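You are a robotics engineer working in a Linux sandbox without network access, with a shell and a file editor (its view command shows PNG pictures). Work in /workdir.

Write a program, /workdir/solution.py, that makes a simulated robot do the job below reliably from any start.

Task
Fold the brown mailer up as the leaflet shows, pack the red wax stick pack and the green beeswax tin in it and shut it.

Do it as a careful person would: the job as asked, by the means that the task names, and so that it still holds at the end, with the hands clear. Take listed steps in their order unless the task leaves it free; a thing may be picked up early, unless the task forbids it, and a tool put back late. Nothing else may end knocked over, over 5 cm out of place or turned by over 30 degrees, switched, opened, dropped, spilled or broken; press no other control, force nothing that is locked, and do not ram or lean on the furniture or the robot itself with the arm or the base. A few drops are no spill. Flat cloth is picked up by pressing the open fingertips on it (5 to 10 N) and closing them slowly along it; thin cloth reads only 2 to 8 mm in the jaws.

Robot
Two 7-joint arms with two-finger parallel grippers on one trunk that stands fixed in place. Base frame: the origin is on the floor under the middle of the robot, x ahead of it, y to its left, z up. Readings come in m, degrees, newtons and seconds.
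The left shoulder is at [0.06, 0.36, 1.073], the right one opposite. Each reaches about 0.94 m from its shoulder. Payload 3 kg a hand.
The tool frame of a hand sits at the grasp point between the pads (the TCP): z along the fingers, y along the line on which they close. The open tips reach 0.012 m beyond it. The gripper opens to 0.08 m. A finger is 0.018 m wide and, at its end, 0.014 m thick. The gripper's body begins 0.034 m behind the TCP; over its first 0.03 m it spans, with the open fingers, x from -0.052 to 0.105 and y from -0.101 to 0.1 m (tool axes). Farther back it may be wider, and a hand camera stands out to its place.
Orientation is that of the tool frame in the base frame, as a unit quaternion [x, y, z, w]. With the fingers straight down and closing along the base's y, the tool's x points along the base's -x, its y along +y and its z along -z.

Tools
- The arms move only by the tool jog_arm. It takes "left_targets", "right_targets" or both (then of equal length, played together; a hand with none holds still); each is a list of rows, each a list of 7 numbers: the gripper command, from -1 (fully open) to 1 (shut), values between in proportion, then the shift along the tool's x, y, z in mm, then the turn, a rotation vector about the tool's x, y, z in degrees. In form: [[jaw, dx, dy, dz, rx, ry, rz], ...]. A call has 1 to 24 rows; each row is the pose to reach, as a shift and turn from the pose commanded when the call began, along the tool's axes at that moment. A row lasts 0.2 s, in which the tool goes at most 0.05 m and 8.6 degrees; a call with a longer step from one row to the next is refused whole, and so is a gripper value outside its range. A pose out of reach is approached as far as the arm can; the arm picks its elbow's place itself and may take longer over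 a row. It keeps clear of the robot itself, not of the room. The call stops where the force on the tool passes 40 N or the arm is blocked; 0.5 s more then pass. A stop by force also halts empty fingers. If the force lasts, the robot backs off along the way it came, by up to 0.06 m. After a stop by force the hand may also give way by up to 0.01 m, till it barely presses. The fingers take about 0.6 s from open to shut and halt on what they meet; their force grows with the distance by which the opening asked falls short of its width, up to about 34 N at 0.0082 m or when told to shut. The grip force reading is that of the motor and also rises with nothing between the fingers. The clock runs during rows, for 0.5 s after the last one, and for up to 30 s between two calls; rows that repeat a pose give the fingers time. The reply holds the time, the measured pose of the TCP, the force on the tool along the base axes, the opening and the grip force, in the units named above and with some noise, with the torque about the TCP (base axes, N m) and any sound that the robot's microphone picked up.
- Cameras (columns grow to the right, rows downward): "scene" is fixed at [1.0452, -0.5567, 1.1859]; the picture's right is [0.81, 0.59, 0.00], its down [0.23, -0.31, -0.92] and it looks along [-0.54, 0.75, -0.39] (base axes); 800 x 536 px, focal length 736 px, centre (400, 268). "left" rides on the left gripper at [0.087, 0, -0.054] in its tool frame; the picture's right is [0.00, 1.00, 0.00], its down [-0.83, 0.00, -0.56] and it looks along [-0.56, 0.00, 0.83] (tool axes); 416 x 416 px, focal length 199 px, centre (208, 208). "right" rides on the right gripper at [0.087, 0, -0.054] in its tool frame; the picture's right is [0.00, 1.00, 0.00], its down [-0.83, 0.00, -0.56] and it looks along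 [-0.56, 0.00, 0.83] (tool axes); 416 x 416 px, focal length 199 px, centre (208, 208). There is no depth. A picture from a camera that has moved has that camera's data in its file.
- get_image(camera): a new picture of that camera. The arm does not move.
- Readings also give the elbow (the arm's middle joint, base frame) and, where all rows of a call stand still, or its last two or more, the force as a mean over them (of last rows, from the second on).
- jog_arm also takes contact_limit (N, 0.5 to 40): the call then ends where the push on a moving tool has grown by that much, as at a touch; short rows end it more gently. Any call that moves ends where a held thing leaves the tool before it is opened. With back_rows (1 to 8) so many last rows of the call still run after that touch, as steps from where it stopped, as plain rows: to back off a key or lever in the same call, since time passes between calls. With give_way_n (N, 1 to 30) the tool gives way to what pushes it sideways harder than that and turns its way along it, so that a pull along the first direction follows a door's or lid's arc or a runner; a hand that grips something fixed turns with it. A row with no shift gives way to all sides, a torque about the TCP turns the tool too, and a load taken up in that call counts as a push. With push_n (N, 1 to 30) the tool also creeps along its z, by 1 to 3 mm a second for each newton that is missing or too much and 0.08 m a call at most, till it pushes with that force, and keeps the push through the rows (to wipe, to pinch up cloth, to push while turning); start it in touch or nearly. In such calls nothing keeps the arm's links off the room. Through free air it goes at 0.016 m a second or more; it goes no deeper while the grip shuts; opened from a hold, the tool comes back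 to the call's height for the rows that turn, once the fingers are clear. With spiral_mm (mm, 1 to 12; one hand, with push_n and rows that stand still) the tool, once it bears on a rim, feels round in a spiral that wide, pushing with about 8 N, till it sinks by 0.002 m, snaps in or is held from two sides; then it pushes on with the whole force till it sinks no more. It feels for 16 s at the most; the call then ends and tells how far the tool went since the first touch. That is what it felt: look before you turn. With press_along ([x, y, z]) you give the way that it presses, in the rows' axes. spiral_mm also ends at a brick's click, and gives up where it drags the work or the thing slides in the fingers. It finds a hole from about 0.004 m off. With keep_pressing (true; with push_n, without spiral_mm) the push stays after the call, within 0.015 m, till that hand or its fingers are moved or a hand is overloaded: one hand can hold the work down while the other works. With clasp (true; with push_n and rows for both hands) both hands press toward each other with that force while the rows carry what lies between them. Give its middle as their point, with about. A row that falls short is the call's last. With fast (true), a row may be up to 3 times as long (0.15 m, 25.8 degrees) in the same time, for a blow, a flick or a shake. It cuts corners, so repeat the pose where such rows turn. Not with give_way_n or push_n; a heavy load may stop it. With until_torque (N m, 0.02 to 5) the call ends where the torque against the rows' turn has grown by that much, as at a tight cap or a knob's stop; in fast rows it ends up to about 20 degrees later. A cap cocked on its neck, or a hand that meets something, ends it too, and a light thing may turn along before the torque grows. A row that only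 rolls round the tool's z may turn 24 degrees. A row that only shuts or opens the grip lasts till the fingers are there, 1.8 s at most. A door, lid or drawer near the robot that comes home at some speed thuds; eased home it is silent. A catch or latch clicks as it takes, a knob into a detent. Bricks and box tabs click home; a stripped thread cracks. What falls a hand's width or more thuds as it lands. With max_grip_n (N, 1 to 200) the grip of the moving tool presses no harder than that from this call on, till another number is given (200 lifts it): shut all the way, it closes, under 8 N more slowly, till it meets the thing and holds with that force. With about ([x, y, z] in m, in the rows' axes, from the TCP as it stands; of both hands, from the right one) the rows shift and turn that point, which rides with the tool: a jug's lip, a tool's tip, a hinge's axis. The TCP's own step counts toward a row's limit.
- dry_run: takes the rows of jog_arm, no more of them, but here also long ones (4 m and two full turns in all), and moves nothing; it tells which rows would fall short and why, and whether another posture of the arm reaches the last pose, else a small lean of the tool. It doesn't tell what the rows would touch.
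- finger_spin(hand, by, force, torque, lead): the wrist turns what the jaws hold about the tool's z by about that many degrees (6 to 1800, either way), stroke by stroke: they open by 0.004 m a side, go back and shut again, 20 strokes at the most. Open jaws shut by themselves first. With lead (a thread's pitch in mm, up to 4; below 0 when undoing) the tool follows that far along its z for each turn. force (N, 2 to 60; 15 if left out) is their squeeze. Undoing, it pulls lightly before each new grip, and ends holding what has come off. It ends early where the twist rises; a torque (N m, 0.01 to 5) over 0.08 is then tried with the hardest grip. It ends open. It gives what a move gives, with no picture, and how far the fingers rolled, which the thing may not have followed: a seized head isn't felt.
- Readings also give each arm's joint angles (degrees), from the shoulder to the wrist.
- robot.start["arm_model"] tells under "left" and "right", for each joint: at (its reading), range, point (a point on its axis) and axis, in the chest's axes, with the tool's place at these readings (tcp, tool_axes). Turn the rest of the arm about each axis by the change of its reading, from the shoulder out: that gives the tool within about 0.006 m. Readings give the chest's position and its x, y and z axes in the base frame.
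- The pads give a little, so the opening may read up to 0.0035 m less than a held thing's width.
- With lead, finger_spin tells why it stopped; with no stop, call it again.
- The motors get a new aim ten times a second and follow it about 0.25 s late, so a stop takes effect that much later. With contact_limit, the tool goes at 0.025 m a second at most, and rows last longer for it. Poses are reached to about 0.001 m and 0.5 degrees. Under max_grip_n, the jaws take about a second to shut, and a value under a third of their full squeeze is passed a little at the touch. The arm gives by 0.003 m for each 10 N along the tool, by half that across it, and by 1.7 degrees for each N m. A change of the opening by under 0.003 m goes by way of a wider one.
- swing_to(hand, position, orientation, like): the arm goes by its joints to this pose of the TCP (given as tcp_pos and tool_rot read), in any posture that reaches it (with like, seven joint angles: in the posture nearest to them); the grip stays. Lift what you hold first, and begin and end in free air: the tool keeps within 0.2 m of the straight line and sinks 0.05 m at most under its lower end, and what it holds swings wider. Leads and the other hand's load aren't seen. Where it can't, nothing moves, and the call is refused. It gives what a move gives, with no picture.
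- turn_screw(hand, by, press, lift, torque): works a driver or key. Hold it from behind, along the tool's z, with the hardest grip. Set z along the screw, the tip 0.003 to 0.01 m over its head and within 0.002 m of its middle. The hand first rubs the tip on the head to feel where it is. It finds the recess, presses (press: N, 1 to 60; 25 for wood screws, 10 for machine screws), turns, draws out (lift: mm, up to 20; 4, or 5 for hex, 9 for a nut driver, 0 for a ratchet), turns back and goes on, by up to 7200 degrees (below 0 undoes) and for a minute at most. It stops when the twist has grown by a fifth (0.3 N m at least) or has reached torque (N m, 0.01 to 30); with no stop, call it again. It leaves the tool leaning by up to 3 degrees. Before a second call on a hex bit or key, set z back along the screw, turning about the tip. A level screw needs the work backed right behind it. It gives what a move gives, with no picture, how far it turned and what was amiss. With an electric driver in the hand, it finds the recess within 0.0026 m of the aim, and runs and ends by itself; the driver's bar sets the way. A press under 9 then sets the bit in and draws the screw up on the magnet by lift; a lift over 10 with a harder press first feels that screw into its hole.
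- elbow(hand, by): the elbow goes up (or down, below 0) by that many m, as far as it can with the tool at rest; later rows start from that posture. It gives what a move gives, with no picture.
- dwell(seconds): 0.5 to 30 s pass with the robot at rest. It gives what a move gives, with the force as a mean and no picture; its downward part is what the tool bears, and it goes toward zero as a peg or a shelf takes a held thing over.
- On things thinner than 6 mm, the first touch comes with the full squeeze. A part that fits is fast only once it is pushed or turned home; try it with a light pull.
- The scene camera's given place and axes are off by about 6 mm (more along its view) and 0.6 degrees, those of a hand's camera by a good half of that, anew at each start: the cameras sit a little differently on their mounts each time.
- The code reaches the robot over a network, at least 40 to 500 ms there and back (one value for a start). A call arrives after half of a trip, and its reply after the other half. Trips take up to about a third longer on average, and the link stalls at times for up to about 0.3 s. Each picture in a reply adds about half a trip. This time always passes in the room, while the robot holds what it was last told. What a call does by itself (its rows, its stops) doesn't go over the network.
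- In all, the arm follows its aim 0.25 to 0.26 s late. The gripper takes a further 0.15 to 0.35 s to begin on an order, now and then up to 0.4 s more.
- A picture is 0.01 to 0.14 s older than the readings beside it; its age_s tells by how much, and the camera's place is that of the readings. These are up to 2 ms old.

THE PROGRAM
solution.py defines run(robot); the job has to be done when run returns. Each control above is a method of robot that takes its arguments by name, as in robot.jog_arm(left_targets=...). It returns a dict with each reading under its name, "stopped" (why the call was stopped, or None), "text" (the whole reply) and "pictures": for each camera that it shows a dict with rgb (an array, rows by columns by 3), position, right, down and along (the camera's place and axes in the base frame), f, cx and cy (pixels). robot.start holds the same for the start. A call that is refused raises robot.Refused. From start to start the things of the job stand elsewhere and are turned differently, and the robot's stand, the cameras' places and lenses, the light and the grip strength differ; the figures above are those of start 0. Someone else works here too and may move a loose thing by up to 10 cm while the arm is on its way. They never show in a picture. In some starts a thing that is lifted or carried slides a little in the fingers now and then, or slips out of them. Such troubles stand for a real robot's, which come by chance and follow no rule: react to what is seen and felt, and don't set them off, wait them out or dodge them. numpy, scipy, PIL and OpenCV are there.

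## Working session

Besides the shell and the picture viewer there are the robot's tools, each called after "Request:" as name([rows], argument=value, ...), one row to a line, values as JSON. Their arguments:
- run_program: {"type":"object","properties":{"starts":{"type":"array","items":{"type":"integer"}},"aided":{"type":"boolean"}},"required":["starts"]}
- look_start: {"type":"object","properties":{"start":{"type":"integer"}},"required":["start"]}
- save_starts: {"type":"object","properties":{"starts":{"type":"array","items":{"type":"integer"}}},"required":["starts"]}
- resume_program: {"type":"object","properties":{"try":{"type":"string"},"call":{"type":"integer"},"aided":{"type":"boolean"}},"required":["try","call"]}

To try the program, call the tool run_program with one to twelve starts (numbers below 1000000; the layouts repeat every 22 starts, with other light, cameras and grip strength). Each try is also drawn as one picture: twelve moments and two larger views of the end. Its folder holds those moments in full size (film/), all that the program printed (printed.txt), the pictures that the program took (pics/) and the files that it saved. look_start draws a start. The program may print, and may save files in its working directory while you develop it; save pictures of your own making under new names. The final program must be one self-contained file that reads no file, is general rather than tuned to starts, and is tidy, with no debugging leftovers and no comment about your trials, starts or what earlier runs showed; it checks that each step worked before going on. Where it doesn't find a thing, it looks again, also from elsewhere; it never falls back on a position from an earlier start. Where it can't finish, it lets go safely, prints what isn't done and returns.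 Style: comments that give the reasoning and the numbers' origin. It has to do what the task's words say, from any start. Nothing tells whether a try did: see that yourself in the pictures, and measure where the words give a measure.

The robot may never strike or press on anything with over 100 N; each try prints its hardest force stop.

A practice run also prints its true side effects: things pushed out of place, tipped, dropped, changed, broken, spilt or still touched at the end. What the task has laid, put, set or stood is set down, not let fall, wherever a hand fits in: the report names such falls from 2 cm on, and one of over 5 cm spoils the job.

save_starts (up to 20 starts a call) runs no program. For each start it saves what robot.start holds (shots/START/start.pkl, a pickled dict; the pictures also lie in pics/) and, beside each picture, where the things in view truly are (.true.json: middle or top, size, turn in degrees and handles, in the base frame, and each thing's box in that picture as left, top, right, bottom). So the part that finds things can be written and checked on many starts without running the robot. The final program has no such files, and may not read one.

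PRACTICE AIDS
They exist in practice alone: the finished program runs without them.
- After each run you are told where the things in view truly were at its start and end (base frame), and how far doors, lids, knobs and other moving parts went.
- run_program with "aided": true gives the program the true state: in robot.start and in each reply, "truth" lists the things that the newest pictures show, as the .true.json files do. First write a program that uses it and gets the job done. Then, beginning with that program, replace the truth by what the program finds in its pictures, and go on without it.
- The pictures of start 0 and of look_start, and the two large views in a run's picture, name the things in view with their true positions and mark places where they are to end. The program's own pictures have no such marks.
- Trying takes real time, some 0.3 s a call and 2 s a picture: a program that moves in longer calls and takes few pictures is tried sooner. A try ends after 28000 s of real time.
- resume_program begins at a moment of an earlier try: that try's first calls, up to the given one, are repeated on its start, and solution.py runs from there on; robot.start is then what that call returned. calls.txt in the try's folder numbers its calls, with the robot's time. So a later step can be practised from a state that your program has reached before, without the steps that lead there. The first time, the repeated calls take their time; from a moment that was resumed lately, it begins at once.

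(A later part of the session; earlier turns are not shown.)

```bash
cd /workdir; sed -n 330,640p src/e_steps.py
```

```text
        g.move({P: [T(x * m * B[:3, 0]) @ astride(B, m, z, 30) for x, z in ((85, 95), (70, 50), (45, 44), (0, 42))]}, opening=ROLLING, step=8)
    else:
        if slack:
            lift_by_inner_wall(g, B, P, m)
            g.move({P: [tip(205, 135), tip(195, 50, 22), tip(163, 50, 28)]}, step=15)
        else:
            g.move({P: tip(223, 30)}, opening=ROLLING)
            g.nudge(H, 2.6 * m * B[:3, 0], step=1)
            if raised < 25:
                d = toggle(g, P, tip(214, 0), -m * B[:3, 0], arc, [tip(215, 50), tip(225, 30)])
                g.move({P: arc(d, (58, 70))}, step=8, hold=1)
                g.move({P: [tip(182, 62), tip(205, 55), tip(222, 30)]}, step=15)
            # Now the end stands off the table: get under it, and wipe up and over with the finger's side.
            g.move({P: [tip(219, 4), tip(213, 4), tip(207, 13, 5), tip(195, 24, 12), tip(178, 33, 18), tip(163, 41, 22)]}, step=8)
        g.move({P: [tip(x, z + k * rise, lean) for x, z, k, lean in ((151, 54, .4, 25), (136, 73, .8, 28), (116, 85, 1, 30), (90, 87, .8, 30))]}, step=10)
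        g.st('3/4')  #DEV
        g.move({P: [tip(62, 80 + .3 * rise, 30)] + [astride(B, m, z, 30) for z in ((54, 42) if slack else (42,))]}, step=8)
    g.st('level')  #DEV
    # The holding hand has to make room. From then on it is the inner wall's spring that keeps the
    # box from sliding away, so a slack one is bent further down first.
    down = [astride(B, m, 37, 20), astride(B, m, 34, 8), astride(B, m, 33, 0)]
    if slack:
        g.move({P: down[:2]}, step=4, turn=3)
        g.st('held down')  #DEV
    g.move({H: [up(g.cmd[H], 6), T(-50 * m * B[:3, 0]) @ up(g.cmd[H], 50)]}, step=25)
    g.move({P: down[2 * slack:]}, step=4, turn=3)
    g.st('down')  #DEV
    if g.real:
        latch(g, B, P, m)
    g.move({P: astride(B, m, 100, 0)}, step=25)


def latch(g, B, h, m):
    """Pinch the double wall shut, which puts its tab over the slot, and press it home with the palm."""
    clicks = g.clicks
    for opening in (8.8, 8, 9.6, 7):  # the wall is 9.7 thick; the opening decides where the tab lands
        # The inner tip has to stay on the inner wall's face: on its end it would jam and tip the box.
        g.move({h: g.cmd[h]}, opening=30, hold=4, max_grip_n=200)
        g.move({h: astride(B, m, 29, 0)}, opening=20, step=2, hold=4)
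        g.move({h: astride(B, m, 25, 0)}, step=2)
        g.move({h: g.cmd[h]}, opening=opening, hold=5)
        g.st(f'pinch {g.width(h):.1f}')  #DEV
        if opening == 8.8 > g.width(h):
            break  # the wall is not between the fingers
        if g.width(h) < 13:
            g.move({h: astride(B, m, 19, 0)}, step=2, hold=2)
            for newtons in (16, 21, 25, 28, 30, 30, 30, 30):
                # Give way to side forces, which would jam the tab.
                F = g.force(h)
                g.nudge(h, (*F[:2] / 2.6, -min(3, (newtons - F[2]) / 3)), step=1.5, hold=2)
                g.st(f'bear {g.width(h):.1f} c{g.clicks - clicks}')  #DEV
                if g.clicks > clicks and newtons > 25:
                    break
            g.move({h: astride(B, m, 22, 0)}, step=3, hold=1)
        g.move({h: g.cmd[h]}, opening=30, hold=2)
        if g.clicks > clicks:
            return
        g.move({h: astride(B, m, 31, 0)}, step=3)
    g.move({h: g.cmd[h]}, opening=80, hold=2)  # else the inner wall springs open and hooks the finger


# ---------------------------------------------------------------------------------------------
# Wings and lid
# ---------------------------------------------------------------------------------------------

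def fold_wing(g, B, P, m):
    """Push a wing round to the front of the upright lid and pinch it flat there; it rests at 100."""
    H = other(P)

    def at(x, y, z=108):
        return from_side(B, m, x, y, z)

    def push(a, r):
        return at(81.2 + r * cd(a) + 1.5 * sd(a), 85.5 - r * sd(a) + 1.5 * cd(a))

    def hold(z):
        return facing(B, (-m * 42, -51.5, z))

    g.enter({P: at(175, 90, 150), H: facing(B, (-m * 42, -60, 130))})
    g.move({H: hold(68)}, opening=60)
    bear_on(g, H, hold(61.5), 25)
    g.move({P: [at(150, 97, 120), at(116, 95)]}, opening=40, step=20)
    g.move({P: [push(a, 35) for a in (0, 15, 30, 45)]}, step=5)
    g.move({P: [push(60, 38), push(75, 41), push(90, 43), at(66, 43), at(48, 47)]}, step=7)
    g.move({P: at(48, 48)}, opening=8, hold=3, max_grip_n=200)
    g.dwell(4)
    g.st('pinched')  #DEV
    g.move({P: g.cmd[P]}, opening=40)
    g.move({P: [at(66, 44), at(95, 44), at(130, 30, 130)]}, step=12)
    let_go(g, H, 70)


def across(B, m, y, z, lean=0):
    """A hand that closes along Y and leans to the front, its camera toward side m."""
    return B @ T((m * 20, y, z), axes((0, sd(lean), -cd(lean)), (m, 0, 0)))


def on_ridge(B, m, lid, tuck, lean):
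    """Fingers 32 apart astride the crease between lid and tuck flap, one tip on each."""
    n = A([(cd(a), sd(a)) for a in (lid, lid + tuck)])
    ridge = 51.5 - 99.7 * sd(lid), 62.3 + 99.7 * cd(lid)
    return across(B, m, *(ridge + np.linalg.solve(n, CARD / 2 + 16 * (n @ (cd(lean), sd(lean))) * (-1, 1))), lean)


def shut_lid(g, B, P, m):
    """Tip the tuck flap forward by its edge, steer it in behind the front wall and press the lid down."""
    H = other(P)

    def hold(z):
        return from_side(B, -m, 86.5 - 9 * cd(68), -10, z + 9 * sd(68), 68)

    def on_rim(a, dz=0):
        # The front finger follows the flap's edge from where it was seen to its arc about the crease.
        return across(B, m, 90.5 - 54 * sd(a) + 1.5 * cd(a) + seen * max(0, 1 - a / 20), 162 + 54 * cd(a) + 1.5 * sd(a) + dz)

    begun = g.real and g.box['tuck'] > 45  # by an attempt that was broken off
    seen = (inv(g.box.pose) @ g.box.slabs()['tuck'][0] @ (0, 54, 0, 1))[1] - 51.5 if g.real and not begun else 0
    # Bent to 120, the flap's edge passes inside the front wall's top while the lid is at 60.
    stops = (8, 112, 0), (20, 112, 3), (35, 115, 10), (50, 119, 18), (60, 120, 22), (68, 114, 22)
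    g.enter({P: on_rim(0, 40), H: hold(110)})
    g.move({H: hold(71), P: on_rim(0, 40 if begun else 7)}, opening={H: 46, P: 32 if begun else 66}, step=20)
    bear_on(g, H, hold(64.5), 22)
    if begun:
        stops = [p for p in stops if p[0] > g.box['lid'] - 8]
        g.move({P: up(on_ridge(B, m, *stops[0]), 50) if stops else across(B, m, -40, 170)})
    else:
        g.move({P: on_rim(0, -1)}, step=1.2, hold=1)
        g.st('on rim')  #DEV
        g.move({P: [on_rim(a, -1) for a in (10, 20, 30, 40)]}, step=3)
        g.st('40')  #DEV
        g.move({P: [on_rim(a) for a in (50, 62, 75, 90)] + [across(B, m, 41, 152)]}, step=6, hold=1)
        g.move({P: g.cmd[P]}, opening=32)
        g.st('closed')  #DEV
    for p in stops:
        g.move({P: on_ridge(B, m, *p)}, step=6)
        g.fault(p)  #DEV
    g.st('68')  #DEV
    g.move({P: g.cmd[P]}, opening=44)
    g.move({P: across(B, m, -40, 90, 5)}, step=5)
    g.move({P: across(B, m, -40, 70)}, step=4)
    g.move({P: across(B, m, -40, 63)}, step=1.5, hold=1)
    g.press(P, 12, most=2)
    g.dwell(4)
    g.st('pressed')  #DEV
    # The flap has pushed the front wall out a little on its way in: ease that upright again.
    g.move({P: [across(B, m, -40, 75), across(B, m, -105, 75), across(B, m, -105, 48)]}, step=20)
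    g.move({P: across(B, m, -88, 48)}, step=2, hold=2)
    g.st('tidied')  #DEV
    g.move({P: [across(B, m, -100, 48), across(B, m, -100, 130)]}, step=20)
    g.move({H: [up(g.cmd[H], 8), from_side(B, -m, 140, -10, 130, 68)]})


# ---------------------------------------------------------------------------------------------
# Moving the mailer from B to B2
# ---------------------------------------------------------------------------------------------

def course(B, B2, bow, t):
    """The mailer's pose at the share t of its way, which bulges by the vector bow."""
    return T(bow * sd(180 * t)) @ lerp(B, B2, t)


def slide_blank(g, B, B2, bow, P, turns, sense):
    """Take the flat blank along between two shut hands, set in opposite corners of ear and side flap."""
    def both(F, z, slack):
        poses = {}
        for h, m, turn in zip((P, other(P)), (-1, 1), turns):
            half = A([14, 9] if turn % 180 else [9, 14])  # of the two shut tips
            corner = (A([132, 53]) + half + slack) * (m, m * sense)
            poses[h] = F @ T((*corner, z), axes(DOWN, (cd(turn), sd(turn), 0)))
        return poses

    g.enter(both(B, 110, 9))
    g.move(both(B, 8, 9), opening=0, step=25)
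    g.move(both(B, 3, 9), step=1.5)
    for h, pose in both(B, 1.3, 9).items():
        g.settle(h, pose)
    low = {h: (g.cmd[h] - pose)[2, 3] for h, pose in both(B, 1.3, 9).items()}
    for t in np.linspace(0, 1, int(max(gap(B, B2) / A([22, 8]))) + 2):
        g.move({h: up(pose, low[h]) for h, pose in both(course(B, B2, bow, t), 1.3, .8).items()}, step=2.5, hold=1)
        g.st('slide')  #DEV
        for h in HANDS if g.real else ():  # keep the tips between the table and the card's top
            low[h] += .7 * (TABLE + 1.3 - g.pose(h)[2, 3])
    g.move(both(B2, 3, 6), step=3)
    g.move(both(B2, 110, 9))


def pinch_and_drag(g, h, grasp, clear, B, B2, bow):
    """grasp and clear are the hand's poses on a wall and off it, in the mailer's frame."""
    g.enter({h: up(B @ clear, 60)})
    g.move({h: [B @ clear, B @ grasp]}, opening=36, step=25)
    g.move({h: g.cmd[h]}, opening=0, max_grip_n=20)
    g.move({h: [up(course(B, B2, bow, t) @ grasp, 1) for t in np.linspace(0, 1, 7)] + [B2 @ grasp]}, step=8, turn=3, hold=1)
    g.st('dragged')  #DEV
    g.move({h: g.cmd[h]}, opening=36, max_grip_n=200)
    g.move({h: [B2 @ clear, up(B2 @ clear, 60)]}, step=25)


def drag_by_front(g, B, B2, bow, h, m, a):
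    """Pinch the front wall, which stands at the angle a, beside its notch."""
    grasp, clear = (T((25, -51.5 - r * cd(a), 1.5 + r * sd(a)), axes((0, cd(a), -sd(a)), (m, 0, 0))) for r in (40, 80))
    pinch_and_drag(g, h, grasp, clear, B, B2, bow)


def drag_by_side(g, B, B2, bow, h, m):
    pinch_and_drag(g, h, *(outward(np.eye(4), m, 85, -15, z) for z in (38, 80)), B, B2, bow)


# ---------------------------------------------------------------------------------------------
# The goods
# ---------------------------------------------------------------------------------------------

GRIP_HEIGHT = 6  # of the fingertips over a good's underside
LEAN = 32        # of a hand that has to reach far


def offset_on(good, lean):
    """Where along it the pack is gripped: 8 mm off its middle, so that the hand clears the lid with
    the pack right at the back, or, from afar, near its end."""
    return 0 if good.colour == 'green' else -15 if lean else 8


def over(M, turn, offset, z, lean=0):
    """A hand over the good that lies at M, turned about it and shifted toward its own camera.

    It reaches farther if it leans away from that camera."""
    return M @ T(R=rot_z(turn)) @ T((offset + 8 * sd(lean), 0, GRIP_HEIGHT + z + 2 * sd(lean)), axes((sd(lean), 0, -cd(lean)), (1, 0, 0)))


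def in_hand(g):
    """The good that is held, placed relative to where it was gripped."""
    good = copy.copy(g.held)
    good.state, good.ground = {}, g.pose(g.grasp[0]) @ g.grasp[1]
    return good


def out_of_hand(g):
    """Note that the good has left the hand; it will be sought under it."""
    g.held.put_at(in_hand(g).pose)
    g.held = None


def grip(g, M, good, h, turn, offset, lean=0):
    g.enter({h: over(M, turn, offset, 110, lean)})
    g.move({h: over(M, turn, offset, 34, lean)}, opening=good.width + 22)
    g.look()
    g.move({h: over(M, turn, offset, 22, lean)})
    g.move({h: over(M, turn, offset, 0, lean)}, step=4, hold=1, contact_limit=8)
    g.move({h: g.cmd[h]}, opening=0, max_grip_n=20)
    if g.real:
        g.held, g.grasp = good, (h, inv(over(np.eye(4), turn, offset, 0, lean)))
        check_grip(g, h)


def check_grip(g, h):
    g.real and g.st(f'grip {g.width(h):.1f}')  #DEV
    if g.real and abs(g.width(h) + 1 - g.held.width) > 4:  # the pads give about 1 mm
        out_of_hand(g)
        raise Amiss('the hand has no hold on it')


def release(g, h, opening):
    g.move({h: g.cmd[h]}, opening=opening, hold=2, max_grip_n=200)
    if g.real:
        out_of_hand(g)


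def set_aside(g, M, M2, good, h, turn, lean, height):
    """Carry a good from M to M2, no higher over the table than the things in between ask for."""
    offset = offset_on(good, lean)
    grip(g, M, good, h, turn, offset, lean)
    g.move({h: [over(F, turn, offset, z, lean) for F, z in ((M, height), (M2, height), (M2, 16))]}, step=20)
    with contextlib.suppress(Amiss):  # if it has slid in the fingers, it meets the table early
        g.move({h: over(M2, turn, offset, 0, lean)}, step=2, hold=1, contact_limit=6)
    check_grip(g, h)
    release(g, h, good.width + 20)
    g.move({h: over(M2, turn, offset, 110, lean)})


def pick_up(g, M, good, h, turn):
    offset = offset_on(good, 0)
    grip(g, M, good, h, turn, offset)
    g.move({h: [over(M, turn, offset, z) for z in (9, 100)]}, step=25)
    check_grip(g, h)


def lay_in(g, B, good, h, m, shift):
    """Lay the pack from front to back on side m, or the tin beside it.

    The palm keeps the tips 17 mm or more over the table, and the tin's finger has to end above the
    pack, so the goods are let go about 1 cm over the floor. shift makes up for where the good sits
    in the hand."""
    x, z, lean = (34, 17, -10) if good.colour == 'red' else (-21, 22.5, 0)

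    def at(dz):
        return outward(B, m, x, -6 + shift[0], z + dz, lean)

    g.enter({h: at(110)})
    check_grip(g, h)
    g.move({h: at(70)}, step=25)
    try:
        g.move({h: at(0)}, step=6, hold=1, contact_limit=6)
    except Amiss:
        # Low in the box it has met the floor or the other good, and may stay there.
        if g.pose(h)[2, 3] > at(20)[2, 3] or g.width(h) < good.width - 5:
            raise
    g.st('down')  #DEV
    release(g, h, good.width + 7.5)
    g.move({h: [at(70), at(110)]}, step=20)
```

```bash
cd /workdir; rm -f /tmp/noise.txt; nohup dev/BG 1 2 3 >/dev/null 2>&1 &
```

```text
(no output)
```

Request:
run_program(starts=[44,45,47,52,53,55,56,57,59,61,64,65], aided=true)

```text
start 44: the program ran to its end; ended at 1034 s after 594 calls; force stops 0; side effects: none; picture: runs/086_start44/film.png
truly, at the start (base frame, m): brown mailer middle [0.61, -0.049, 0.741], turned -45.0 degrees; red wax stick pack middle [0.448, 0.198, 0.748], turned 38.0 degrees; brown mailer inside top [0.613, -0.046, 0.743], turned -45.0 degrees; green beeswax tin middle [0.338, 0.104, 0.749], turned 146.0 degrees; brown mailer front wall middle [0.552, -0.107, 0.741], turned to 0.0 degrees (shut 90.0, open 0.0); brown mailer right front ear middle [0.629, -0.182, 0.741], turned to -0.0 degrees (shut 90.0, open 0.0); brown mailer left front ear middle [0.477, -0.03, 0.741], turned to -0.0 degrees (shut 90.0, open 0.0); brown mailer right outer wall middle [0.694, -0.133, 0.741], turned to -0.0 degrees (shut 90.0, open 0.0); brown mailer left inner wall middle [0.479, 0.083, 0.741], turned to -0.0 degrees (shut 90.0, open 0.0); brown mailer right wall top middle [0.718, -0.157, 0.741], turned to -0.0 degrees (shut 90.0, open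 0.0); brown mailer left outer wall middle [0.526, 0.035, 0.741], turned to -0.0 degrees (shut 90.0, open 0.0); brown mailer left wall top middle [0.502, 0.059, 0.741], turned to -0.0 degrees (shut 90.0, open 0.0); brown mailer right inner wall middle [0.741, -0.18, 0.741], turned to -0.0 degrees (shut 90.0, open 0.0); brown mailer left back ear middle [0.591, 0.084, 0.741], turned to 0.0 degrees (shut 90.0, open 0.0); brown mailer back wall middle [0.668, 0.009, 0.741], turned to -0.0 degrees (shut 90.0, open 0.0); brown mailer left lid wing middle [0.655, 0.136, 0.741], turned to 0.0 degrees (shut 90.0, open 0.0)
truly, at the end (base frame, m): brown mailer right wall top middle [0.604, -0.13, 0.802], turned to 91.3 degrees (shut 90.0, open 0.0); brown mailer right outer wall middle [0.605, -0.133, 0.772], turned to 89.5 degrees (shut 90.0, open 0.0); brown mailer right inner wall middle [0.603, -0.126, 0.773], turned to 88.1 degrees (shut 90.0, open 0.0); brown mailer front wall middle [0.538, -0.055, 0.772], turned to 89.4 degrees (shut 90.0, open 0.0); brown mailer left wall top middle [0.574, 0.038, 0.802], turned to 93.4 degrees (shut 90.0, open 0.0); brown mailer lid middle [0.589, -0.046, 0.8], turned to 91.6 degrees (shut 90.0, open 0.0); brown mailer left outer wall middle [0.573, 0.041, 0.772], turned to 89.6 degrees (shut 90.0, open 0.0); brown mailer left inner wall middle [0.575, 0.034, 0.772], turned to 85.9 degrees (shut 90.0, open 0.0); mailer leaflet middle [0.804, 0.27, 0.887], turned -43.0 degrees
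truly, parts that move: brown mailer front wall turns from 90 (shut) to 0 (open) degrees: 0 at the start, 0 to 147.1 on the way, 89.4 at the end; brown mailer right front ear turns from 90 (shut) to 0 (open) degrees: -0 at the start, -24.7 to 160.5 on the way, 89.4 at the end; brown mailer left front ear turns from 90 (shut) to 0 (open) degrees: -0 at the start, -24.7 to 162.5 on the way, 89.4 at the end; brown mailer right outer wall turns from 90 (shut) to 0 (open) degrees: -0 at the start, -0.1 to 90.5 on the way, 89.5 at the end; brown mailer left inner wall turns from 90 (shut) to 0 (open) degrees: -0 at the start, -0 to 137.2 on the way, 85.9 at the end; brown mailer right wall top turns from 90 (shut) to 0 (open) degrees: -0 at the start, -1 to 94.2 on the way, 91.3 at the end; brown mailer left outer wall turns from 90 (shut) to 0 (open) degrees: -0 at the start, -0.1 to 90.5 on the way, 89.6 at the end; brown mailer left wall top turns from 90 (shut) to 0 (open) degrees: -0 at the start, -1 to 94.8 on the way, 93.4 at the end
Trouble: injected

start 45: the program ran to its end; ended at 1347 s after 669 calls; force stops 3, the hardest at 42 N; side effects: none; picture: runs/086_start45/film.png
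truly, at the start (base frame, m): brown mailer middle [0.573, -0.139, 0.741], turned -96.0 degrees; red wax stick pack middle [0.559, 0.112, 0.748], turned 13.0 degrees; brown mailer inside top [0.577, -0.139, 0.743], turned -96.0 degrees; green beeswax tin middle [0.748, 0.023, 0.749], turned -171.0 degrees; brown mailer right inner wall middle [0.554, -0.323, 0.741], turned to -0.0 degrees (shut 90.0, open 0.0); brown mailer right wall top middle [0.558, -0.291, 0.741], turned to -0.0 degrees (shut 90.0, open 0.0); brown mailer left inner wall middle [0.592, 0.046, 0.741], turned to -0.0 degrees (shut 90.0, open 0.0); brown mailer right outer wall middle [0.561, -0.257, 0.741], turned to -0.0 degrees (shut 90.0, open 0.0); brown mailer right back ear middle [0.643, -0.254, 0.741], turned to 0.0 degrees (shut 90.0, open 0.0); brown mailer left wall top middle [0.589, 0.013, 0.741], turned to -0.0 degrees (shut 90.0, open 0.0); brown mailer right front ear middle [0.482, -0.237, 0.741], turned to -0.0 degrees (shut 90.0, open 0.0); brown mailer right lid wing middle [0.725, -0.254, 0.741], turned to 0.0 degrees (shut 90.0, open 0.0); brown mailer left outer wall middle [0.585, -0.02, 0.741], turned to -0.0 degrees (shut 90.0, open 0.0); brown mailer left front ear middle [0.504, -0.024, 0.741], turned to -0.0 degrees (shut 90.0, open 0.0); brown mailer back wall middle [0.655, -0.147, 0.741], turned to -0.0 degrees (shut 90.0, open 0.0); brown mailer left back ear middle [0.664, -0.04, 0.741], turned to 0.0 degrees (shut 90.0, open 0.0)
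truly, at the end (base frame, m): brown mailer middle [0.59, -0.064, 0.741], turned -85.0 degrees; brown mailer right wall top middle [0.597, -0.149, 0.803], turned to 86.2 degrees (shut 90.0, open 0.0); brown mailer right outer wall middle [0.597, -0.153, 0.772], turned to 89.6 degrees (shut 90.0, open 0.0); brown mailer right inner wall middle [0.597, -0.146, 0.773], turned to 93.1 degrees (shut 90.0, open 0.0); brown mailer front wall middle [0.538, -0.069, 0.772], turned to 90.3 degrees (shut 90.0, open 0.0); brown mailer lid middle [0.591, -0.064, 0.8], turned to 92.5 degrees (shut 90.0, open 0.0); brown mailer left wall top middle [0.582, 0.02, 0.803], turned to 86.9 degrees (shut 90.0, open 0.0); brown mailer left outer wall middle [0.582, 0.024, 0.772], turned to 89.5 degrees (shut 90.0, open 0.0); brown mailer back wall middle [0.641, -0.06, 0.772], turned to 90.2 degrees (shut 90.0, open 0.0); brown mailer left inner wall middle [0.582, 0.017, 0.773], turned to 92.4 degrees (shut 90.0, open 0.0)
truly, parts that move: brown mailer right inner wall turns from 90 (shut) to 0 (open) degrees: -0 at the start, -0 to 138.1 on the way, 93.1 at the end; brown mailer right wall top turns from 90 (shut) to 0 (open) degrees: -0 at the start, -0.9 to 90.9 on the way, 86.2 at the end; brown mailer left inner wall turns from 90 (shut) to 0 (open) degrees: -0 at the start, -0 to 138.7 on the way, 92.4 at the end; brown mailer right outer wall turns from 90 (shut) to 0 (open) degrees: -0 at the start, -0.3 to 90.5 on the way, 89.6 at the end; brown mailer right back ear turns from 90 (shut) to 0 (open) degrees: 0 at the start, -42.2 to 159.3 on the way, 89.4 at the end; brown mailer left wall top turns from 90 (shut) to 0 (open) degrees: -0 at the start, -1 to 89 on the way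, 86.9 at the end; brown mailer right front ear turns from 90 (shut) to 0 (open) degrees: -0 at the start, -27.8 to 160.9 on the way, 89.4 at the end; brown mailer right lid wing turns from 90 (shut) to 0 (open) degrees: 0 at the start, 0 to 171.8 on the way, 100.7 at the end
Trouble: injected
Trouble: a hand met something
Trouble: the mailer is out of reach

start 47: the program ran to its end; ended at 1071 s after 630 calls; force stops 0; side effects: none; picture: runs/086_start47/film.png
truly, at the start (base frame, m): brown mailer middle [0.553, 0.045, 0.741], turned -53.0 degrees; red wax stick pack middle [0.411, 0.261, 0.748], turned 68.0 degrees; brown mailer inside top [0.556, 0.048, 0.743], turned -53.0 degrees; green beeswax tin middle [0.356, 0.145, 0.749], turned 139.0 degrees; brown mailer right inner wall middle [0.664, -0.104, 0.741], turned to -0.0 degrees (shut 90.0, open 0.0); brown mailer right wall top middle [0.644, -0.078, 0.741], turned to -0.0 degrees (shut 90.0, open 0.0); brown mailer right outer wall middle [0.624, -0.05, 0.741], turned to -0.0 degrees (shut 90.0, open 0.0); brown mailer right front ear middle [0.552, -0.089, 0.741], turned to -0.0 degrees (shut 90.0, open 0.0); brown mailer right back ear middle [0.682, 0.007, 0.741], turned to 0.0 degrees (shut 90.0, open 0.0); brown mailer right lid wing middle [0.743, 0.062, 0.741], turned to 0.0 degrees (shut 90.0, open 0.0); brown mailer front wall middle [0.487, -0.003, 0.741], turned to 0.0 degrees (shut 90.0, open 0.0); brown mailer left inner wall middle [0.442, 0.195, 0.741], turned to -0.0 degrees (shut 90.0, open 0.0); brown mailer back wall middle [0.619, 0.094, 0.741], turned to -0.0 degrees (shut 90.0, open 0.0); brown mailer left lid wing middle [0.624, 0.222, 0.741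], turned to 0.0 degrees (shut 90.0, open 0.0); brown mailer left back ear middle [0.554, 0.18, 0.741], turned to 0.0 degrees (shut 90.0, open 0.0); brown mailer left wall top middle [0.462, 0.168, 0.741], turned to -0.0 degrees (shut 90.0, open 0.0)
truly, at the end (base frame, m): brown mailer left wall top middle [0.591, 0.12, 0.802], turned to 93.5 degrees (shut 90.0, open 0.0); brown mailer left outer wall middle [0.591, 0.123, 0.772], turned to 89.6 degrees (shut 90.0, open 0.0); brown mailer left inner wall middle [0.591, 0.116, 0.772], turned to 85.8 degrees (shut 90.0, open 0.0); brown mailer right wall top middle [0.592, -0.05, 0.803], turned to 90.4 degrees (shut 90.0, open 0.0); brown mailer front wall middle [0.54, 0.034, 0.772], turned to 89.4 degrees (shut 90.0, open 0.0); brown mailer lid middle [0.592, 0.035, 0.8], turned to 92.0 degrees (shut 90.0, open 0.0); brown mailer right outer wall middle [0.592, -0.054, 0.772], turned to 89.5 degrees (shut 90.0, open 0.0); brown mailer right inner wall middle [0.592, -0.047, 0.773], turned to 89.0 degrees (shut 90.0, open 0.0)
truly, parts that move: brown mailer right inner wall turns from 90 (shut) to 0 (open) degrees: -0 at the start, -0 to 137.5 on the way, 89 at the end; brown mailer right wall top turns from 90 (shut) to 0 (open) degrees: -0 at the start, -0.9 to 94.1 on the way, 90.4 at the end; brown mailer right outer wall turns from 90 (shut) to 0 (open) degrees: -0 at the start, -0.1 to 90.5 on the way, 89.5 at the end; brown mailer right front ear turns from 90 (shut) to 0 (open) degrees: -0 at the start, -29.9 to 158.9 on the way, 89.4 at the end; brown mailer right back ear turns from 90 (shut) to 0 (open) degrees: 0 at the start, -27.8 to 158.4 on the way, 89.4 at the end; brown mailer right lid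 wing turns from 90 (shut) to 0 (open) degrees: 0 at the start, 0 to 172 on the way, 100.5 at the end; brown mailer front wall turns from 90 (shut) to 0 (open) degrees: 0 at the start, 0 to 149.1 on the way, 89.4 at the end; brown mailer left inner wall turns from 90 (shut) to 0 (open) degrees: -0 at the start, -0 to 135.7 on the way, 85.8 at the end
Trouble: injected
Trouble: injected

start 52: the program ran to its end; ended at 1052 s after 611 calls; force stops 0; side effects: none; picture: runs/086_start52/film.png
truly, at the start (base frame, m): brown mailer middle [0.617, -0.09, 0.741], turned -39.0 degrees; red wax stick pack middle [0.55, 0.174, 0.748], turned 171.0 degrees; brown mailer inside top [0.62, -0.087, 0.743], turned -39.0 degrees; green beeswax tin middle [0.438, 0.13, 0.749], turned 3.0 degrees; brown mailer right front ear middle [0.649, -0.221, 0.741], turned to -0.0 degrees (shut 90.0, open 0.0); brown mailer right outer wall middle [0.709, -0.166, 0.741], turned to -0.0 degrees (shut 90.0, open 0.0); brown mailer right wall top middle [0.735, -0.187, 0.741], turned to -0.0 degrees (shut 90.0, open 0.0); brown mailer right inner wall middle [0.761, -0.208, 0.741], turned to -0.0 degrees (shut 90.0, open 0.0); brown mailer front wall middle [0.565, -0.153, 0.741], turned to 0.0 degrees (shut 90.0, open 0.0); brown mailer right back ear middle [0.752, -0.096, 0.741], turned to 0.0 degrees (shut 90.0, open 0.0); brown mailer back wall middle [0.669, -0.027, 0.741], turned to -0.0 degrees (shut 90.0, open 0.0); mailer leaflet middle [0.885, 0.195, 0.887], turned -41.0 degrees; brown mailer left front ear middle [0.483, -0.084, 0.741], turned to -0.0 degrees (shut 90.0, open 0.0); brown mailer right lid wing middle [0.797, -0.028, 0.741], turned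 to 0.0 degrees (shut 90.0, open 0.0); brown mailer left lid wing middle [0.644, 0.098, 0.741], turned to 0.0 degrees (shut 90.0, open 0.0); brown mailer left outer wall middle [0.525, -0.015, 0.741], turned to -0.0 degrees (shut 90.0, open 0.0)
truly, at the end (base frame, m): brown mailer middle [0.56, -0.012, 0.741], turned -86.0 degrees; brown mailer right wall top middle [0.566, -0.097, 0.803], turned to 87.2 degrees (shut 90.0, open 0.0); brown mailer left wall top middle [0.554, 0.073, 0.802], turned to 91.7 degrees (shut 90.0, open 0.0); brown mailer right outer wall middle [0.566, -0.1, 0.772], turned to 89.5 degrees (shut 90.0, open 0.0); brown mailer right inner wall middle [0.566, -0.093, 0.773], turned to 92.1 degrees (shut 90.0, open 0.0); brown mailer left outer wall middle [0.553, 0.077, 0.772], turned to 89.5 degrees (shut 90.0, open 0.0); brown mailer left inner wall middle [0.554, 0.07, 0.773], turned to 87.6 degrees (shut 90.0, open 0.0); brown mailer front wall middle [0.508, -0.015, 0.772], turned to 89.2 degrees (shut 90.0, open 0.0); brown mailer lid middle [0.56, -0.012, 0.8], turned to 91.4 degrees (shut 90.0, open 0.0)
truly, parts that move: brown mailer right front ear turns from 90 (shut) to 0 (open) degrees: -0 at the start, -27 to 163.7 on the way, 89.4 at the end; brown mailer right outer wall turns from 90 (shut) to 0 (open) degrees: -0 at the start, -0.1 to 90.5 on the way, 89.5 at the end; brown mailer right wall top turns from 90 (shut) to 0 (open) degrees: -0 at the start, -0.9 to 91.2 on the way, 87.2 at the end; brown mailer right inner wall turns from 90 (shut) to 0 (open) degrees: -0 at the start, -0 to 136.5 on the way, 92.1 at the end; brown mailer front wall turns from 90 (shut) to 0 (open) degrees: 0 at the start, 0 to 147.9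 on the way, 89.2 at the end; brown mailer right back ear turns from 90 (shut) to 0 (open) degrees: 0 at the start, -37.5 to 158.6 on the way, 89.4 at the end; brown mailer back wall turns from 90 (shut) to 0 (open) degrees: -0 at the start, -0.1 to 150.7 on the way, 91.2 at the end; brown mailer left front ear turns from 90 (shut) to 0 (open) degrees: -0 at the start, -27 to 163.6 on the way, 89.4 at the end
Trouble: injected
Trouble: injected

start 53: the program ran to its end; ended at 1293 s after 648 calls; force stops 0; side effects: none; picture: runs/086_start53/film.png
truly, at the start (base frame, m): brown mailer middle [0.627, -0.113, 0.741], turned -40.0 degrees; red wax stick pack middle [0.672, 0.199, 0.748], turned -142.0 degrees; brown mailer inside top [0.629, -0.11, 0.743], turned -40.0 degrees; green beeswax tin middle [0.492, 0.111, 0.749], turned 91.0 degrees; brown mailer right front ear middle [0.657, -0.244, 0.741], turned to -0.0 degrees (shut 90.0, open 0.0); brown mailer front wall middle [0.574, -0.176, 0.741], turned to -0.0 degrees (shut 90.0, open 0.0); brown mailer left lid wing middle [0.655, 0.075, 0.741], turned to 0.0 degrees (shut 90.0, open 0.0); brown mailer right outer wall middle [0.718, -0.19, 0.741], turned to -0.0 degrees (shut 90.0, open 0.0); brown mailer left back ear middle [0.596, 0.017, 0.741], turned to 0.0 degrees (shut 90.0, open 0.0); brown mailer right wall top middle [0.744, -0.212, 0.741], turned to -0.0 degrees (shut 90.0, open 0.0); brown mailer left inner wall middle [0.484, 0.006, 0.741], turned to -0.0 degrees (shut 90.0, open 0.0); brown mailer left front ear middle [0.492, -0.106, 0.741], turned to -0.0 degrees (shut 90.0, open 0.0); brown mailer right inner wall middle [0.769, -0.233, 0.741], turned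 to -0.0 degrees (shut 90.0, open 0.0); brown mailer left wall top middle [0.509, -0.015, 0.741], turned to -0.0 degrees (shut 90.0, open 0.0); mailer leaflet middle [0.87, 0.22, 0.887], turned -47.0 degrees; brown mailer left outer wall middle [0.535, -0.037, 0.741], turned to -0.0 degrees (shut 90.0, open 0.0)
truly, at the end (base frame, m): brown mailer middle [0.588, -0.014, 0.741], turned -71.0 degrees; brown mailer left wall top middle [0.559, 0.066, 0.802], turned to 90.6 degrees (shut 90.0, open 0.0); brown mailer right wall top middle [0.616, -0.095, 0.803], turned to 85.2 degrees (shut 90.0, open 0.0); brown mailer left outer wall middle [0.558, 0.069, 0.772], turned to 89.5 degrees (shut 90.0, open 0.0); brown mailer left inner wall middle [0.561, 0.062, 0.773], turned to 88.7 degrees (shut 90.0, open 0.0); brown mailer right outer wall middle [0.617, -0.098, 0.772], turned to 89.6 degrees (shut 90.0, open 0.0); brown mailer right inner wall middle [0.615, -0.091, 0.773], turned to 94.1 degrees (shut 90.0, open 0.0); brown mailer front wall middle [0.539, -0.031, 0.772], turned to 89.7 degrees (shut 90.0, open 0.0); brown mailer lid middle [0.588, -0.014, 0.8], turned to 91.9 degrees (shut 90.0, open 0.0)
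truly, parts that move: brown mailer right front ear turns from 90 (shut) to 0 (open) degrees: -0 at the start, -27.8 to 160.9 on the way, 89.4 at the end; brown mailer front wall turns from 90 (shut) to 0 (open) degrees: -0 at the start, -0.1 to 148.4 on the way, 89.7 at the end; brown mailer left lid wing turns from 90 (shut) to 0 (open) degrees: 0 at the start, 0 to 172 on the way, 99.1 at the end; brown mailer right outer wall turns from 90 (shut) to 0 (open) degrees: -0 at the start, -0.1 to 90.5 on the way, 89.6 at the end; brown mailer left back ear turns from 90 (shut) to 0 (open) degrees: 0 at the start, -37.1 to 159.6 on the way, 89.4 at the end; brown mailer right wall top turns from 90 (shut) to 0 (open) degrees: -0 at the start, -0.9 to 87.5 on the way, 85.2 at the end; brown mailer left inner wall turns from 90 (shut) to 0 (open) degrees: -0 at the start, -0 to 136.4 on the way, 88.7 at the end; brown mailer left front ear turns from 90 (shut) to 0 (open) degrees: -0 at the start, -27.8 to 161.7 on the way, 89.4 at the end
Trouble: a hand met something
Trouble: the mailer is out of reach

start 55: the program ran to its end; ended at 1040 s after 560 calls; force stops 0; side effects: none; picture: runs/086_start55/film.png
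truly, at the start (base frame, m): brown mailer middle [0.447, -0.115, 0.741], turned -70.0 degrees; red wax stick pack middle [0.667, 0.137, 0.748], turned -8.0 degrees; brown mailer inside top [0.451, -0.114, 0.743], turned -70.0 degrees; green beeswax tin middle [0.547, 0.131, 0.749], turned 98.0 degrees; thin shelf board middle [0.645, -0.451, 0.789], turned 0.0 degrees; brown mailer right inner wall middle [0.51, -0.29, 0.741], turned to -0.0 degrees (shut 90.0, open 0.0); thin shelf board middle [0.645, -0.493, 0.789], turned 0.0 degrees; brown mailer right wall top middle [0.499, -0.259, 0.741], turned to -0.0 degrees (shut 90.0, open 0.0); brown mailer right outer wall middle [0.488, -0.227, 0.741], turned to -0.0 degrees (shut 90.0, open 0.0); brown mailer right back ear middle [0.56, -0.189, 0.741], turned to 0.0 degrees (shut 90.0, open 0.0); brown mailer left lid wing middle [0.567, 0.033, 0.741], turned to 0.0 degrees (shut 90.0, open 0.0); thin shelf board middle [0.645, -0.535, 0.789], turned 0.0 degrees; brown mailer left back ear middle [0.487, 0.013, 0.741], turned to 0.0 degrees (shut 90.0, open 0.0); brown mailer right lid wing middle [0.634, -0.154, 0.741], turned to 0.0 degrees (shut 90.0, open 0.0); brown mailer right front ear middle [0.408, -0.243, 0.741], turned to -0.0 degrees (shut 90.0, open 0.0); brown mailer left inner wall middle [0.385, 0.06, 0.741], turned to -0.0 degrees (shut 90.0, open 0.0)
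truly, at the end (base frame, m): brown mailer middle [0.532, 0.032, 0.741], turned -96.0 degrees; brown mailer left wall top middle [0.54, 0.117, 0.802], turned to 91.9 degrees (shut 90.0, open 0.0); thin shelf board middle [0.645, -0.451, 0.789], turned 0.0 degrees; brown mailer left outer wall middle [0.541, 0.12, 0.772], turned to 89.5 degrees (shut 90.0, open 0.0); thin shelf board middle [0.645, -0.493, 0.789], turned 0.0 degrees; brown mailer left inner wall middle [0.54, 0.113, 0.773], turned to 87.5 degrees (shut 90.0, open 0.0); brown mailer right wall top middle [0.523, -0.053, 0.802], turned to 92.4 degrees (shut 90.0, open 0.0); thin shelf board middle [0.645, -0.535, 0.789], turned 0.0 degrees; brown mailer right outer wall middle [0.523, -0.056, 0.772], turned to 89.6 degrees (shut 90.0, open 0.0); brown mailer front wall middle [0.48, 0.037, 0.772], turned to 89.6 degrees (shut 90.0, open 0.0); brown mailer lid middle [0.533, 0.032, 0.8], turned to 91.8 degrees (shut 90.0, open 0.0); scalloped partition middle [0.645, -0.577, 0.789], turned 90.0 degrees
truly, parts that move: brown mailer right inner wall turns from 90 (shut) to 0 (open) degrees: -0 at the start, -0 to 138.7 on the way, 86.9 at the end; brown mailer right wall top turns from 90 (shut) to 0 (open) degrees: -0 at the start, -0.9 to 94.9 on the way, 92.4 at the end; brown mailer right outer wall turns from 90 (shut) to 0 (open) degrees: -0 at the start, -0.2 to 90.5 on the way, 89.6 at the end; brown mailer right back ear turns from 90 (shut) to 0 (open) degrees: 0 at the start, -28 to 157.2 on the way, 89.4 at the end; brown mailer left lid wing turns from 90 (shut) to 0 (open) degrees: 0 at the start, 0 to 171.1 on the way, 100.2 at the end; brown mailer left back ear turns from 90 (shut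) to 0 (open) degrees: 0 at the start, -28 to 161.9 on the way, 89.5 at the end; brown mailer right lid wing turns from 90 (shut) to 0 (open) degrees: 0 at the start, 0 to 171.5 on the way, 100.2 at the end; brown mailer right front ear turns from 90 (shut) to 0 (open) degrees: -0 at the start, -36.2 to 161.5 on the way, 89.4 at the end

start 56: the program ran to its end; ended at 983 s after 543 calls; force stops 0; side effects: none; picture: runs/086_start56/film.png
truly, at the start (base frame, m): brown mailer middle [0.603, -0.088, 0.741], turned -35.0 degrees; red wax stick pack middle [0.49, 0.168, 0.748], turned 160.0 degrees; brown mailer inside top [0.605, -0.085, 0.743], turned -35.0 degrees; green beeswax tin middle [0.326, 0.015, 0.749], turned 10.0 degrees; mailer leaflet middle [0.855, 0.163, 0.887], turned -44.0 degrees; brown mailer left lid wing middle [0.616, 0.102, 0.741], turned to 0.0 degrees (shut 90.0, open 0.0); brown mailer front wall middle [0.556, -0.155, 0.741], turned to 0.0 degrees (shut 90.0, open 0.0); brown mailer tuck flap middle [0.742, 0.107, 0.741], turned to -0.0 degrees (shut 90.0, open 0.0); brown mailer left front ear middle [0.469, -0.091, 0.741], turned to -0.0 degrees (shut 90.0, open 0.0); brown mailer left back ear middle [0.562, 0.04, 0.741], turned to 0.0 degrees (shut 90.0, open 0.0); brown mailer lid middle [0.697, 0.044, 0.741], turned to -0.0 degrees (shut 90.0, open 0.0); brown mailer right front ear middle [0.644, -0.216, 0.741], turned to -0.0 degrees (shut 90.0, open 0.0); brown mailer back wall middle [0.651, -0.021, 0.741], turned to -0.0 degrees (shut 90.0, open 0.0); brown mailer left outer wall middle [0.506, -0.019, 0.741], turned to -0.0 degrees (shut 90.0, open 0.0); brown mailer right outer wall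 middle [0.7, -0.157, 0.741], turned to -0.0 degrees (shut 90.0, open 0.0); brown mailer left wall top middle [0.478, 0.001, 0.741], turned to -0.0 degrees (shut 90.0, open 0.0)
truly, at the end (base frame, m): brown mailer middle [0.586, -0.075, 0.741], turned -71.0 degrees; brown mailer right wall top middle [0.615, -0.156, 0.803], turned to 88.0 degrees (shut 90.0, open 0.0); brown mailer right outer wall middle [0.616, -0.159, 0.772], turned to 89.5 degrees (shut 90.0, open 0.0); brown mailer right inner wall middle [0.613, -0.152, 0.773], turned to 91.3 degrees (shut 90.0, open 0.0); brown mailer front wall middle [0.538, -0.093, 0.772], turned to 89.7 degrees (shut 90.0, open 0.0); brown mailer tuck flap middle [0.54, -0.092, 0.771], turned to 87.6 degrees (shut 90.0, open 0.0); brown mailer lid middle [0.587, -0.075, 0.8], turned to 91.9 degrees (shut 90.0, open 0.0); brown mailer left wall top middle [0.558, 0.005, 0.802], turned to 90.6 degrees (shut 90.0, open 0.0); brown mailer left outer wall middle [0.557, 0.008, 0.772], turned to 89.5 degrees (shut 90.0, open 0.0)
truly, parts that move: brown mailer left lid wing turns from 90 (shut) to 0 (open) degrees: 0 at the start, 0 to 171.7 on the way, 100.3 at the end; brown mailer front wall turns from 90 (shut) to 0 (open) degrees: 0 at the start, 0 to 146.3 on the way, 89.7 at the end; brown mailer tuck flap turns from 90 (shut) to 0 (open) degrees: -0 at the start, -0 to 115.6 on the way, 87.6 at the end; brown mailer left front ear turns from 90 (shut) to 0 (open) degrees: -0 at the start, -22.3 to 160.3 on the way, 89.4 at the end; brown mailer left back ear turns from 90 (shut) to 0 (open) degrees: 0 at the start, -38.3 to 157.3 on the way, 89.4 at the end; brown mailer lid turns from 90 (shut) to 0 (open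) degrees: -0 at the start, -2.4 to 91.9 on the way, 91.9 at the end; brown mailer right front ear turns from 90 (shut) to 0 (open) degrees: -0 at the start, -22.3 to 157.7 on the way, 89.4 at the end; brown mailer back wall turns from 90 (shut) to 0 (open) degrees: -0 at the start, -0 to 150.9 on the way, 90.7 at the end
Trouble: the mailer is out of reach

start 57: the program ran to its end; ended at 981 s after 573 calls; force stops 0; side effects: none; picture: runs/086_start57/film.png
truly, at the start (base frame, m): brown mailer middle [0.432, -0.143, 0.741], turned -73.0 degrees; red wax stick pack middle [0.65, 0.161, 0.748], turned 15.0 degrees; brown mailer inside top [0.436, -0.142, 0.743], turned -73.0 degrees; green beeswax tin middle [0.516, 0.137, 0.749], turned -3.0 degrees; brown mailer right back ear middle [0.54, -0.222, 0.741], turned to 0.0 degrees (shut 90.0, open 0.0); brown mailer right lid wing middle [0.616, -0.191, 0.741], turned to 0.0 degrees (shut 90.0, open 0.0); brown mailer right wall top middle [0.477, -0.289, 0.741], turned to -0.0 degrees (shut 90.0, open 0.0); brown mailer right inner wall middle [0.486, -0.321, 0.741], turned to -0.0 degrees (shut 90.0, open 0.0); brown mailer right outer wall middle [0.467, -0.257, 0.741], turned to -0.0 degrees (shut 90.0, open 0.0); thin shelf board middle [0.645, -0.451, 0.789], turned 0.0 degrees; mailer leaflet middle [0.815, -0.136, 0.887], turned -88.0 degrees; brown mailer back wall middle [0.511, -0.119, 0.741], turned to -0.0 degrees (shut 90.0, open 0.0); thin shelf board middle [0.645, -0.493, 0.789], turned 0.0 degrees; brown mailer lid middle [0.587, -0.096, 0.741], turned to -0.0 degrees (shut 90.0, open 0.0); brown mailer right front ear middle [0.386, -0.27, 0.741], turned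 to -0.0 degrees (shut 90.0, open 0.0); brown mailer tuck flap middle [0.661, -0.073, 0.741], turned to -0.0 degrees (shut 90.0, open 0.0)
truly, at the end (base frame, m): thin shelf board middle [0.645, -0.451, 0.789], turned 0.0 degrees; thin shelf board middle [0.645, -0.493, 0.789], turned 0.0 degrees; brown mailer left wall top middle [0.597, 0.109, 0.802], turned to 92.7 degrees (shut 90.0, open 0.0); thin shelf board middle [0.645, -0.535, 0.789], turned 0.0 degrees; brown mailer right wall top middle [0.539, -0.051, 0.803], turned to 86.1 degrees (shut 90.0, open 0.0); brown mailer left outer wall middle [0.598, 0.112, 0.772], turned to 89.6 degrees (shut 90.0, open 0.0); brown mailer left inner wall middle [0.596, 0.105, 0.773], turned to 86.6 degrees (shut 90.0, open 0.0); brown mailer right outer wall middle [0.537, -0.054, 0.772], turned to 89.6 degrees (shut 90.0, open 0.0); brown mailer front wall middle [0.519, 0.047, 0.772], turned to 89.2 degrees (shut 90.0, open 0.0); scalloped partition middle [0.645, -0.577, 0.789], turned 90.0 degrees; brown mailer lid middle [0.568, 0.029, 0.8], turned to 91.4 degrees (shut 90.0, open 0.0); scalloped partition middle [0.645, -0.619, 0.789], turned -90.0 degrees
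truly, parts that move: brown mailer right back ear turns from 90 (shut) to 0 (open) degrees: 0 at the start, -36.5 to 155.1 on the way, 89.4 at the end; brown mailer right lid wing turns from 90 (shut) to 0 (open) degrees: 0 at the start, 0 to 171.9 on the way, 100.3 at the end; brown mailer right wall top turns from 90 (shut) to 0 (open) degrees: -0 at the start, -0.9 to 88.5 on the way, 86.1 at the end; brown mailer right inner wall turns from 90 (shut) to 0 (open) degrees: -0 at the start, -0 to 137.5 on the way, 93.2 at the end; brown mailer right outer wall turns from 90 (shut) to 0 (open) degrees: -0 at the start, -0.1 to 90.5 on the way, 89.6 at the end; brown mailer back wall turns from 90 (shut) to 0 (open) degrees: -0 at the start, -0 to 150.5 on the way, 91.2 at the end; brown mailer lid turns from 90 (shut) to 0 (open) degrees: -0 at the start, -2.4 to 91.4 on the way, 91.4 at the end; brown mailer right front ear turns from 90 (shut) to 0 (open) degrees: -0 at the start, -29.6 to 163.1 on the way, 89.4 at the end

start 59: the program ran to its end; ended at 1122 s after 640 calls; force stops 0; side effects: none; picture: runs/086_start59/film.png
truly, at the start (base frame, m): brown mailer middle [0.466, -0.142, 0.741], turned -126.0 degrees; red wax stick pack middle [0.536, 0.146, 0.748], turned -35.0 degrees; brown mailer inside top [0.469, -0.145, 0.743], turned -126.0 degrees; green beeswax tin middle [0.384, 0.114, 0.749], turned -52.0 degrees; brown mailer lid middle [0.597, -0.238, 0.741], turned to -0.0 degrees (shut 90.0, open 0.0); brown mailer back wall middle [0.532, -0.191, 0.741], turned to -0.0 degrees (shut 90.0, open 0.0); brown mailer tuck flap middle [0.659, -0.283, 0.741], turned to -0.0 degrees (shut 90.0, open 0.0); brown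 mailer right lid wing middle [0.539, -0.318, 0.741], turned to 0.0 degrees (shut 90.0, open 0.0); brown mailer left lid wing middle [0.656, -0.158, 0.741], turned to 0.0 degrees (shut 90.0, open 0.0); brown mailer right back ear middle [0.468, -0.276, 0.741], turned to 0.0 degrees (shut 90.0, open 0.0); brown mailer left back ear middle [0.594, -0.103, 0.741], turned to 0.0 degrees (shut 90.0, open 0.0); brown mailer left inner wall middle [0.575, 0.008, 0.741], turned to -0.0 degrees (shut 90.0, open 0.0); brown mailer left front ear middle [0.464, -0.008, 0.741], turned to -0.0 degrees (shut 90.0, open 0.0); brown mailer left wall top middle [0.556, -0.019, 0.741], turned to -0.0 degrees (shut 90.0, open 0.0); thin shelf board middle [0.645, -0.451, 0.789], turned 0.0 degrees; brown mailer right outer wall middle [0.396, -0.238, 0.741], turned to -0.0 degrees (shut 90.0, open 0.0)
truly, at the end (base frame, m): brown mailer middle [0.56, -0.029, 0.741], turned -85.0 degrees; thin shelf board middle [0.645, -0.451, 0.789], turned 0.0 degrees; brown mailer right wall top middle [0.567, -0.114, 0.803], turned to 86.2 degrees (shut 90.0, open 0.0); thin shelf board middle [0.645, -0.493, 0.789], turned 0.0 degrees; brown mailer right outer wall middle [0.568, -0.117, 0.772], turned to 89.6 degrees (shut 90.0, open 0.0); brown mailer right inner wall middle [0.567, -0.11, 0.773], turned to 93.1 degrees (shut 90.0, open 0.0); thin shelf board middle [0.645, -0.535, 0.789], turned 0.0 degrees; brown mailer left wall top middle [0.552, 0.056, 0.803], turned to 89.0 degrees (shut 90.0, open 0.0); brown mailer left outer wall middle [0.552, 0.059, 0.772], turned to 89.5 degrees (shut 90.0, open 0.0); scalloped partition middle [0.645, -0.577, 0.789], turned 90.0 degrees; brown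 mailer front wall middle [0.508, -0.034, 0.772], turned to 89.2 degrees (shut 90.0, open 0.0); brown mailer lid middle [0.56, -0.029, 0.8], turned to 91.4 degrees (shut 90.0, open 0.0)
truly, parts that move: brown mailer lid turns from 90 (shut) to 0 (open) degrees: -0 at the start, -2.2 to 91.5 on the way, 91.4 at the end; brown mailer back wall turns from 90 (shut) to 0 (open) degrees: -0 at the start, -0 to 150.3 on the way, 91.2 at the end; brown mailer tuck flap turns from 90 (shut) to 0 (open) degrees: -0 at the start, -0 to 115.6 on the way, 88.1 at the end; brown mailer right lid wing turns from 90 (shut) to 0 (open) degrees: 0 at the start, 0 to 172 on the way, 100.5 at the end; brown mailer left lid wing turns from 90 (shut) to 0 (open) degrees: 0 at the start, 0 to 172 on the way, 100.9 at the end; brown mailer right back ear turns from 90 (shut) to 0 (open) degrees: 0 at the start, -36 to 157.8 on the way, 89.4 at the end; brown mailer left back ear turns from 90 (shut) to 0 (open) degrees: 0 at the start, -36 to 157 on the way, 89.4 at the end; brown mailer left inner wall turns from 90 (shut) to 0 (open) degrees: -0 at the start, -0 to 137.4 on the way, 90.3 at the end
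Trouble: the wax stick pack is not where it was
Trouble: the mailer is out of reach
Trouble: the mailer is out of reach

start 61: the program ran to its end; ended at 1174 s after 678 calls; force stops 1, the hardest at 40 N; side effects: none; picture: runs/086_start61/film.png
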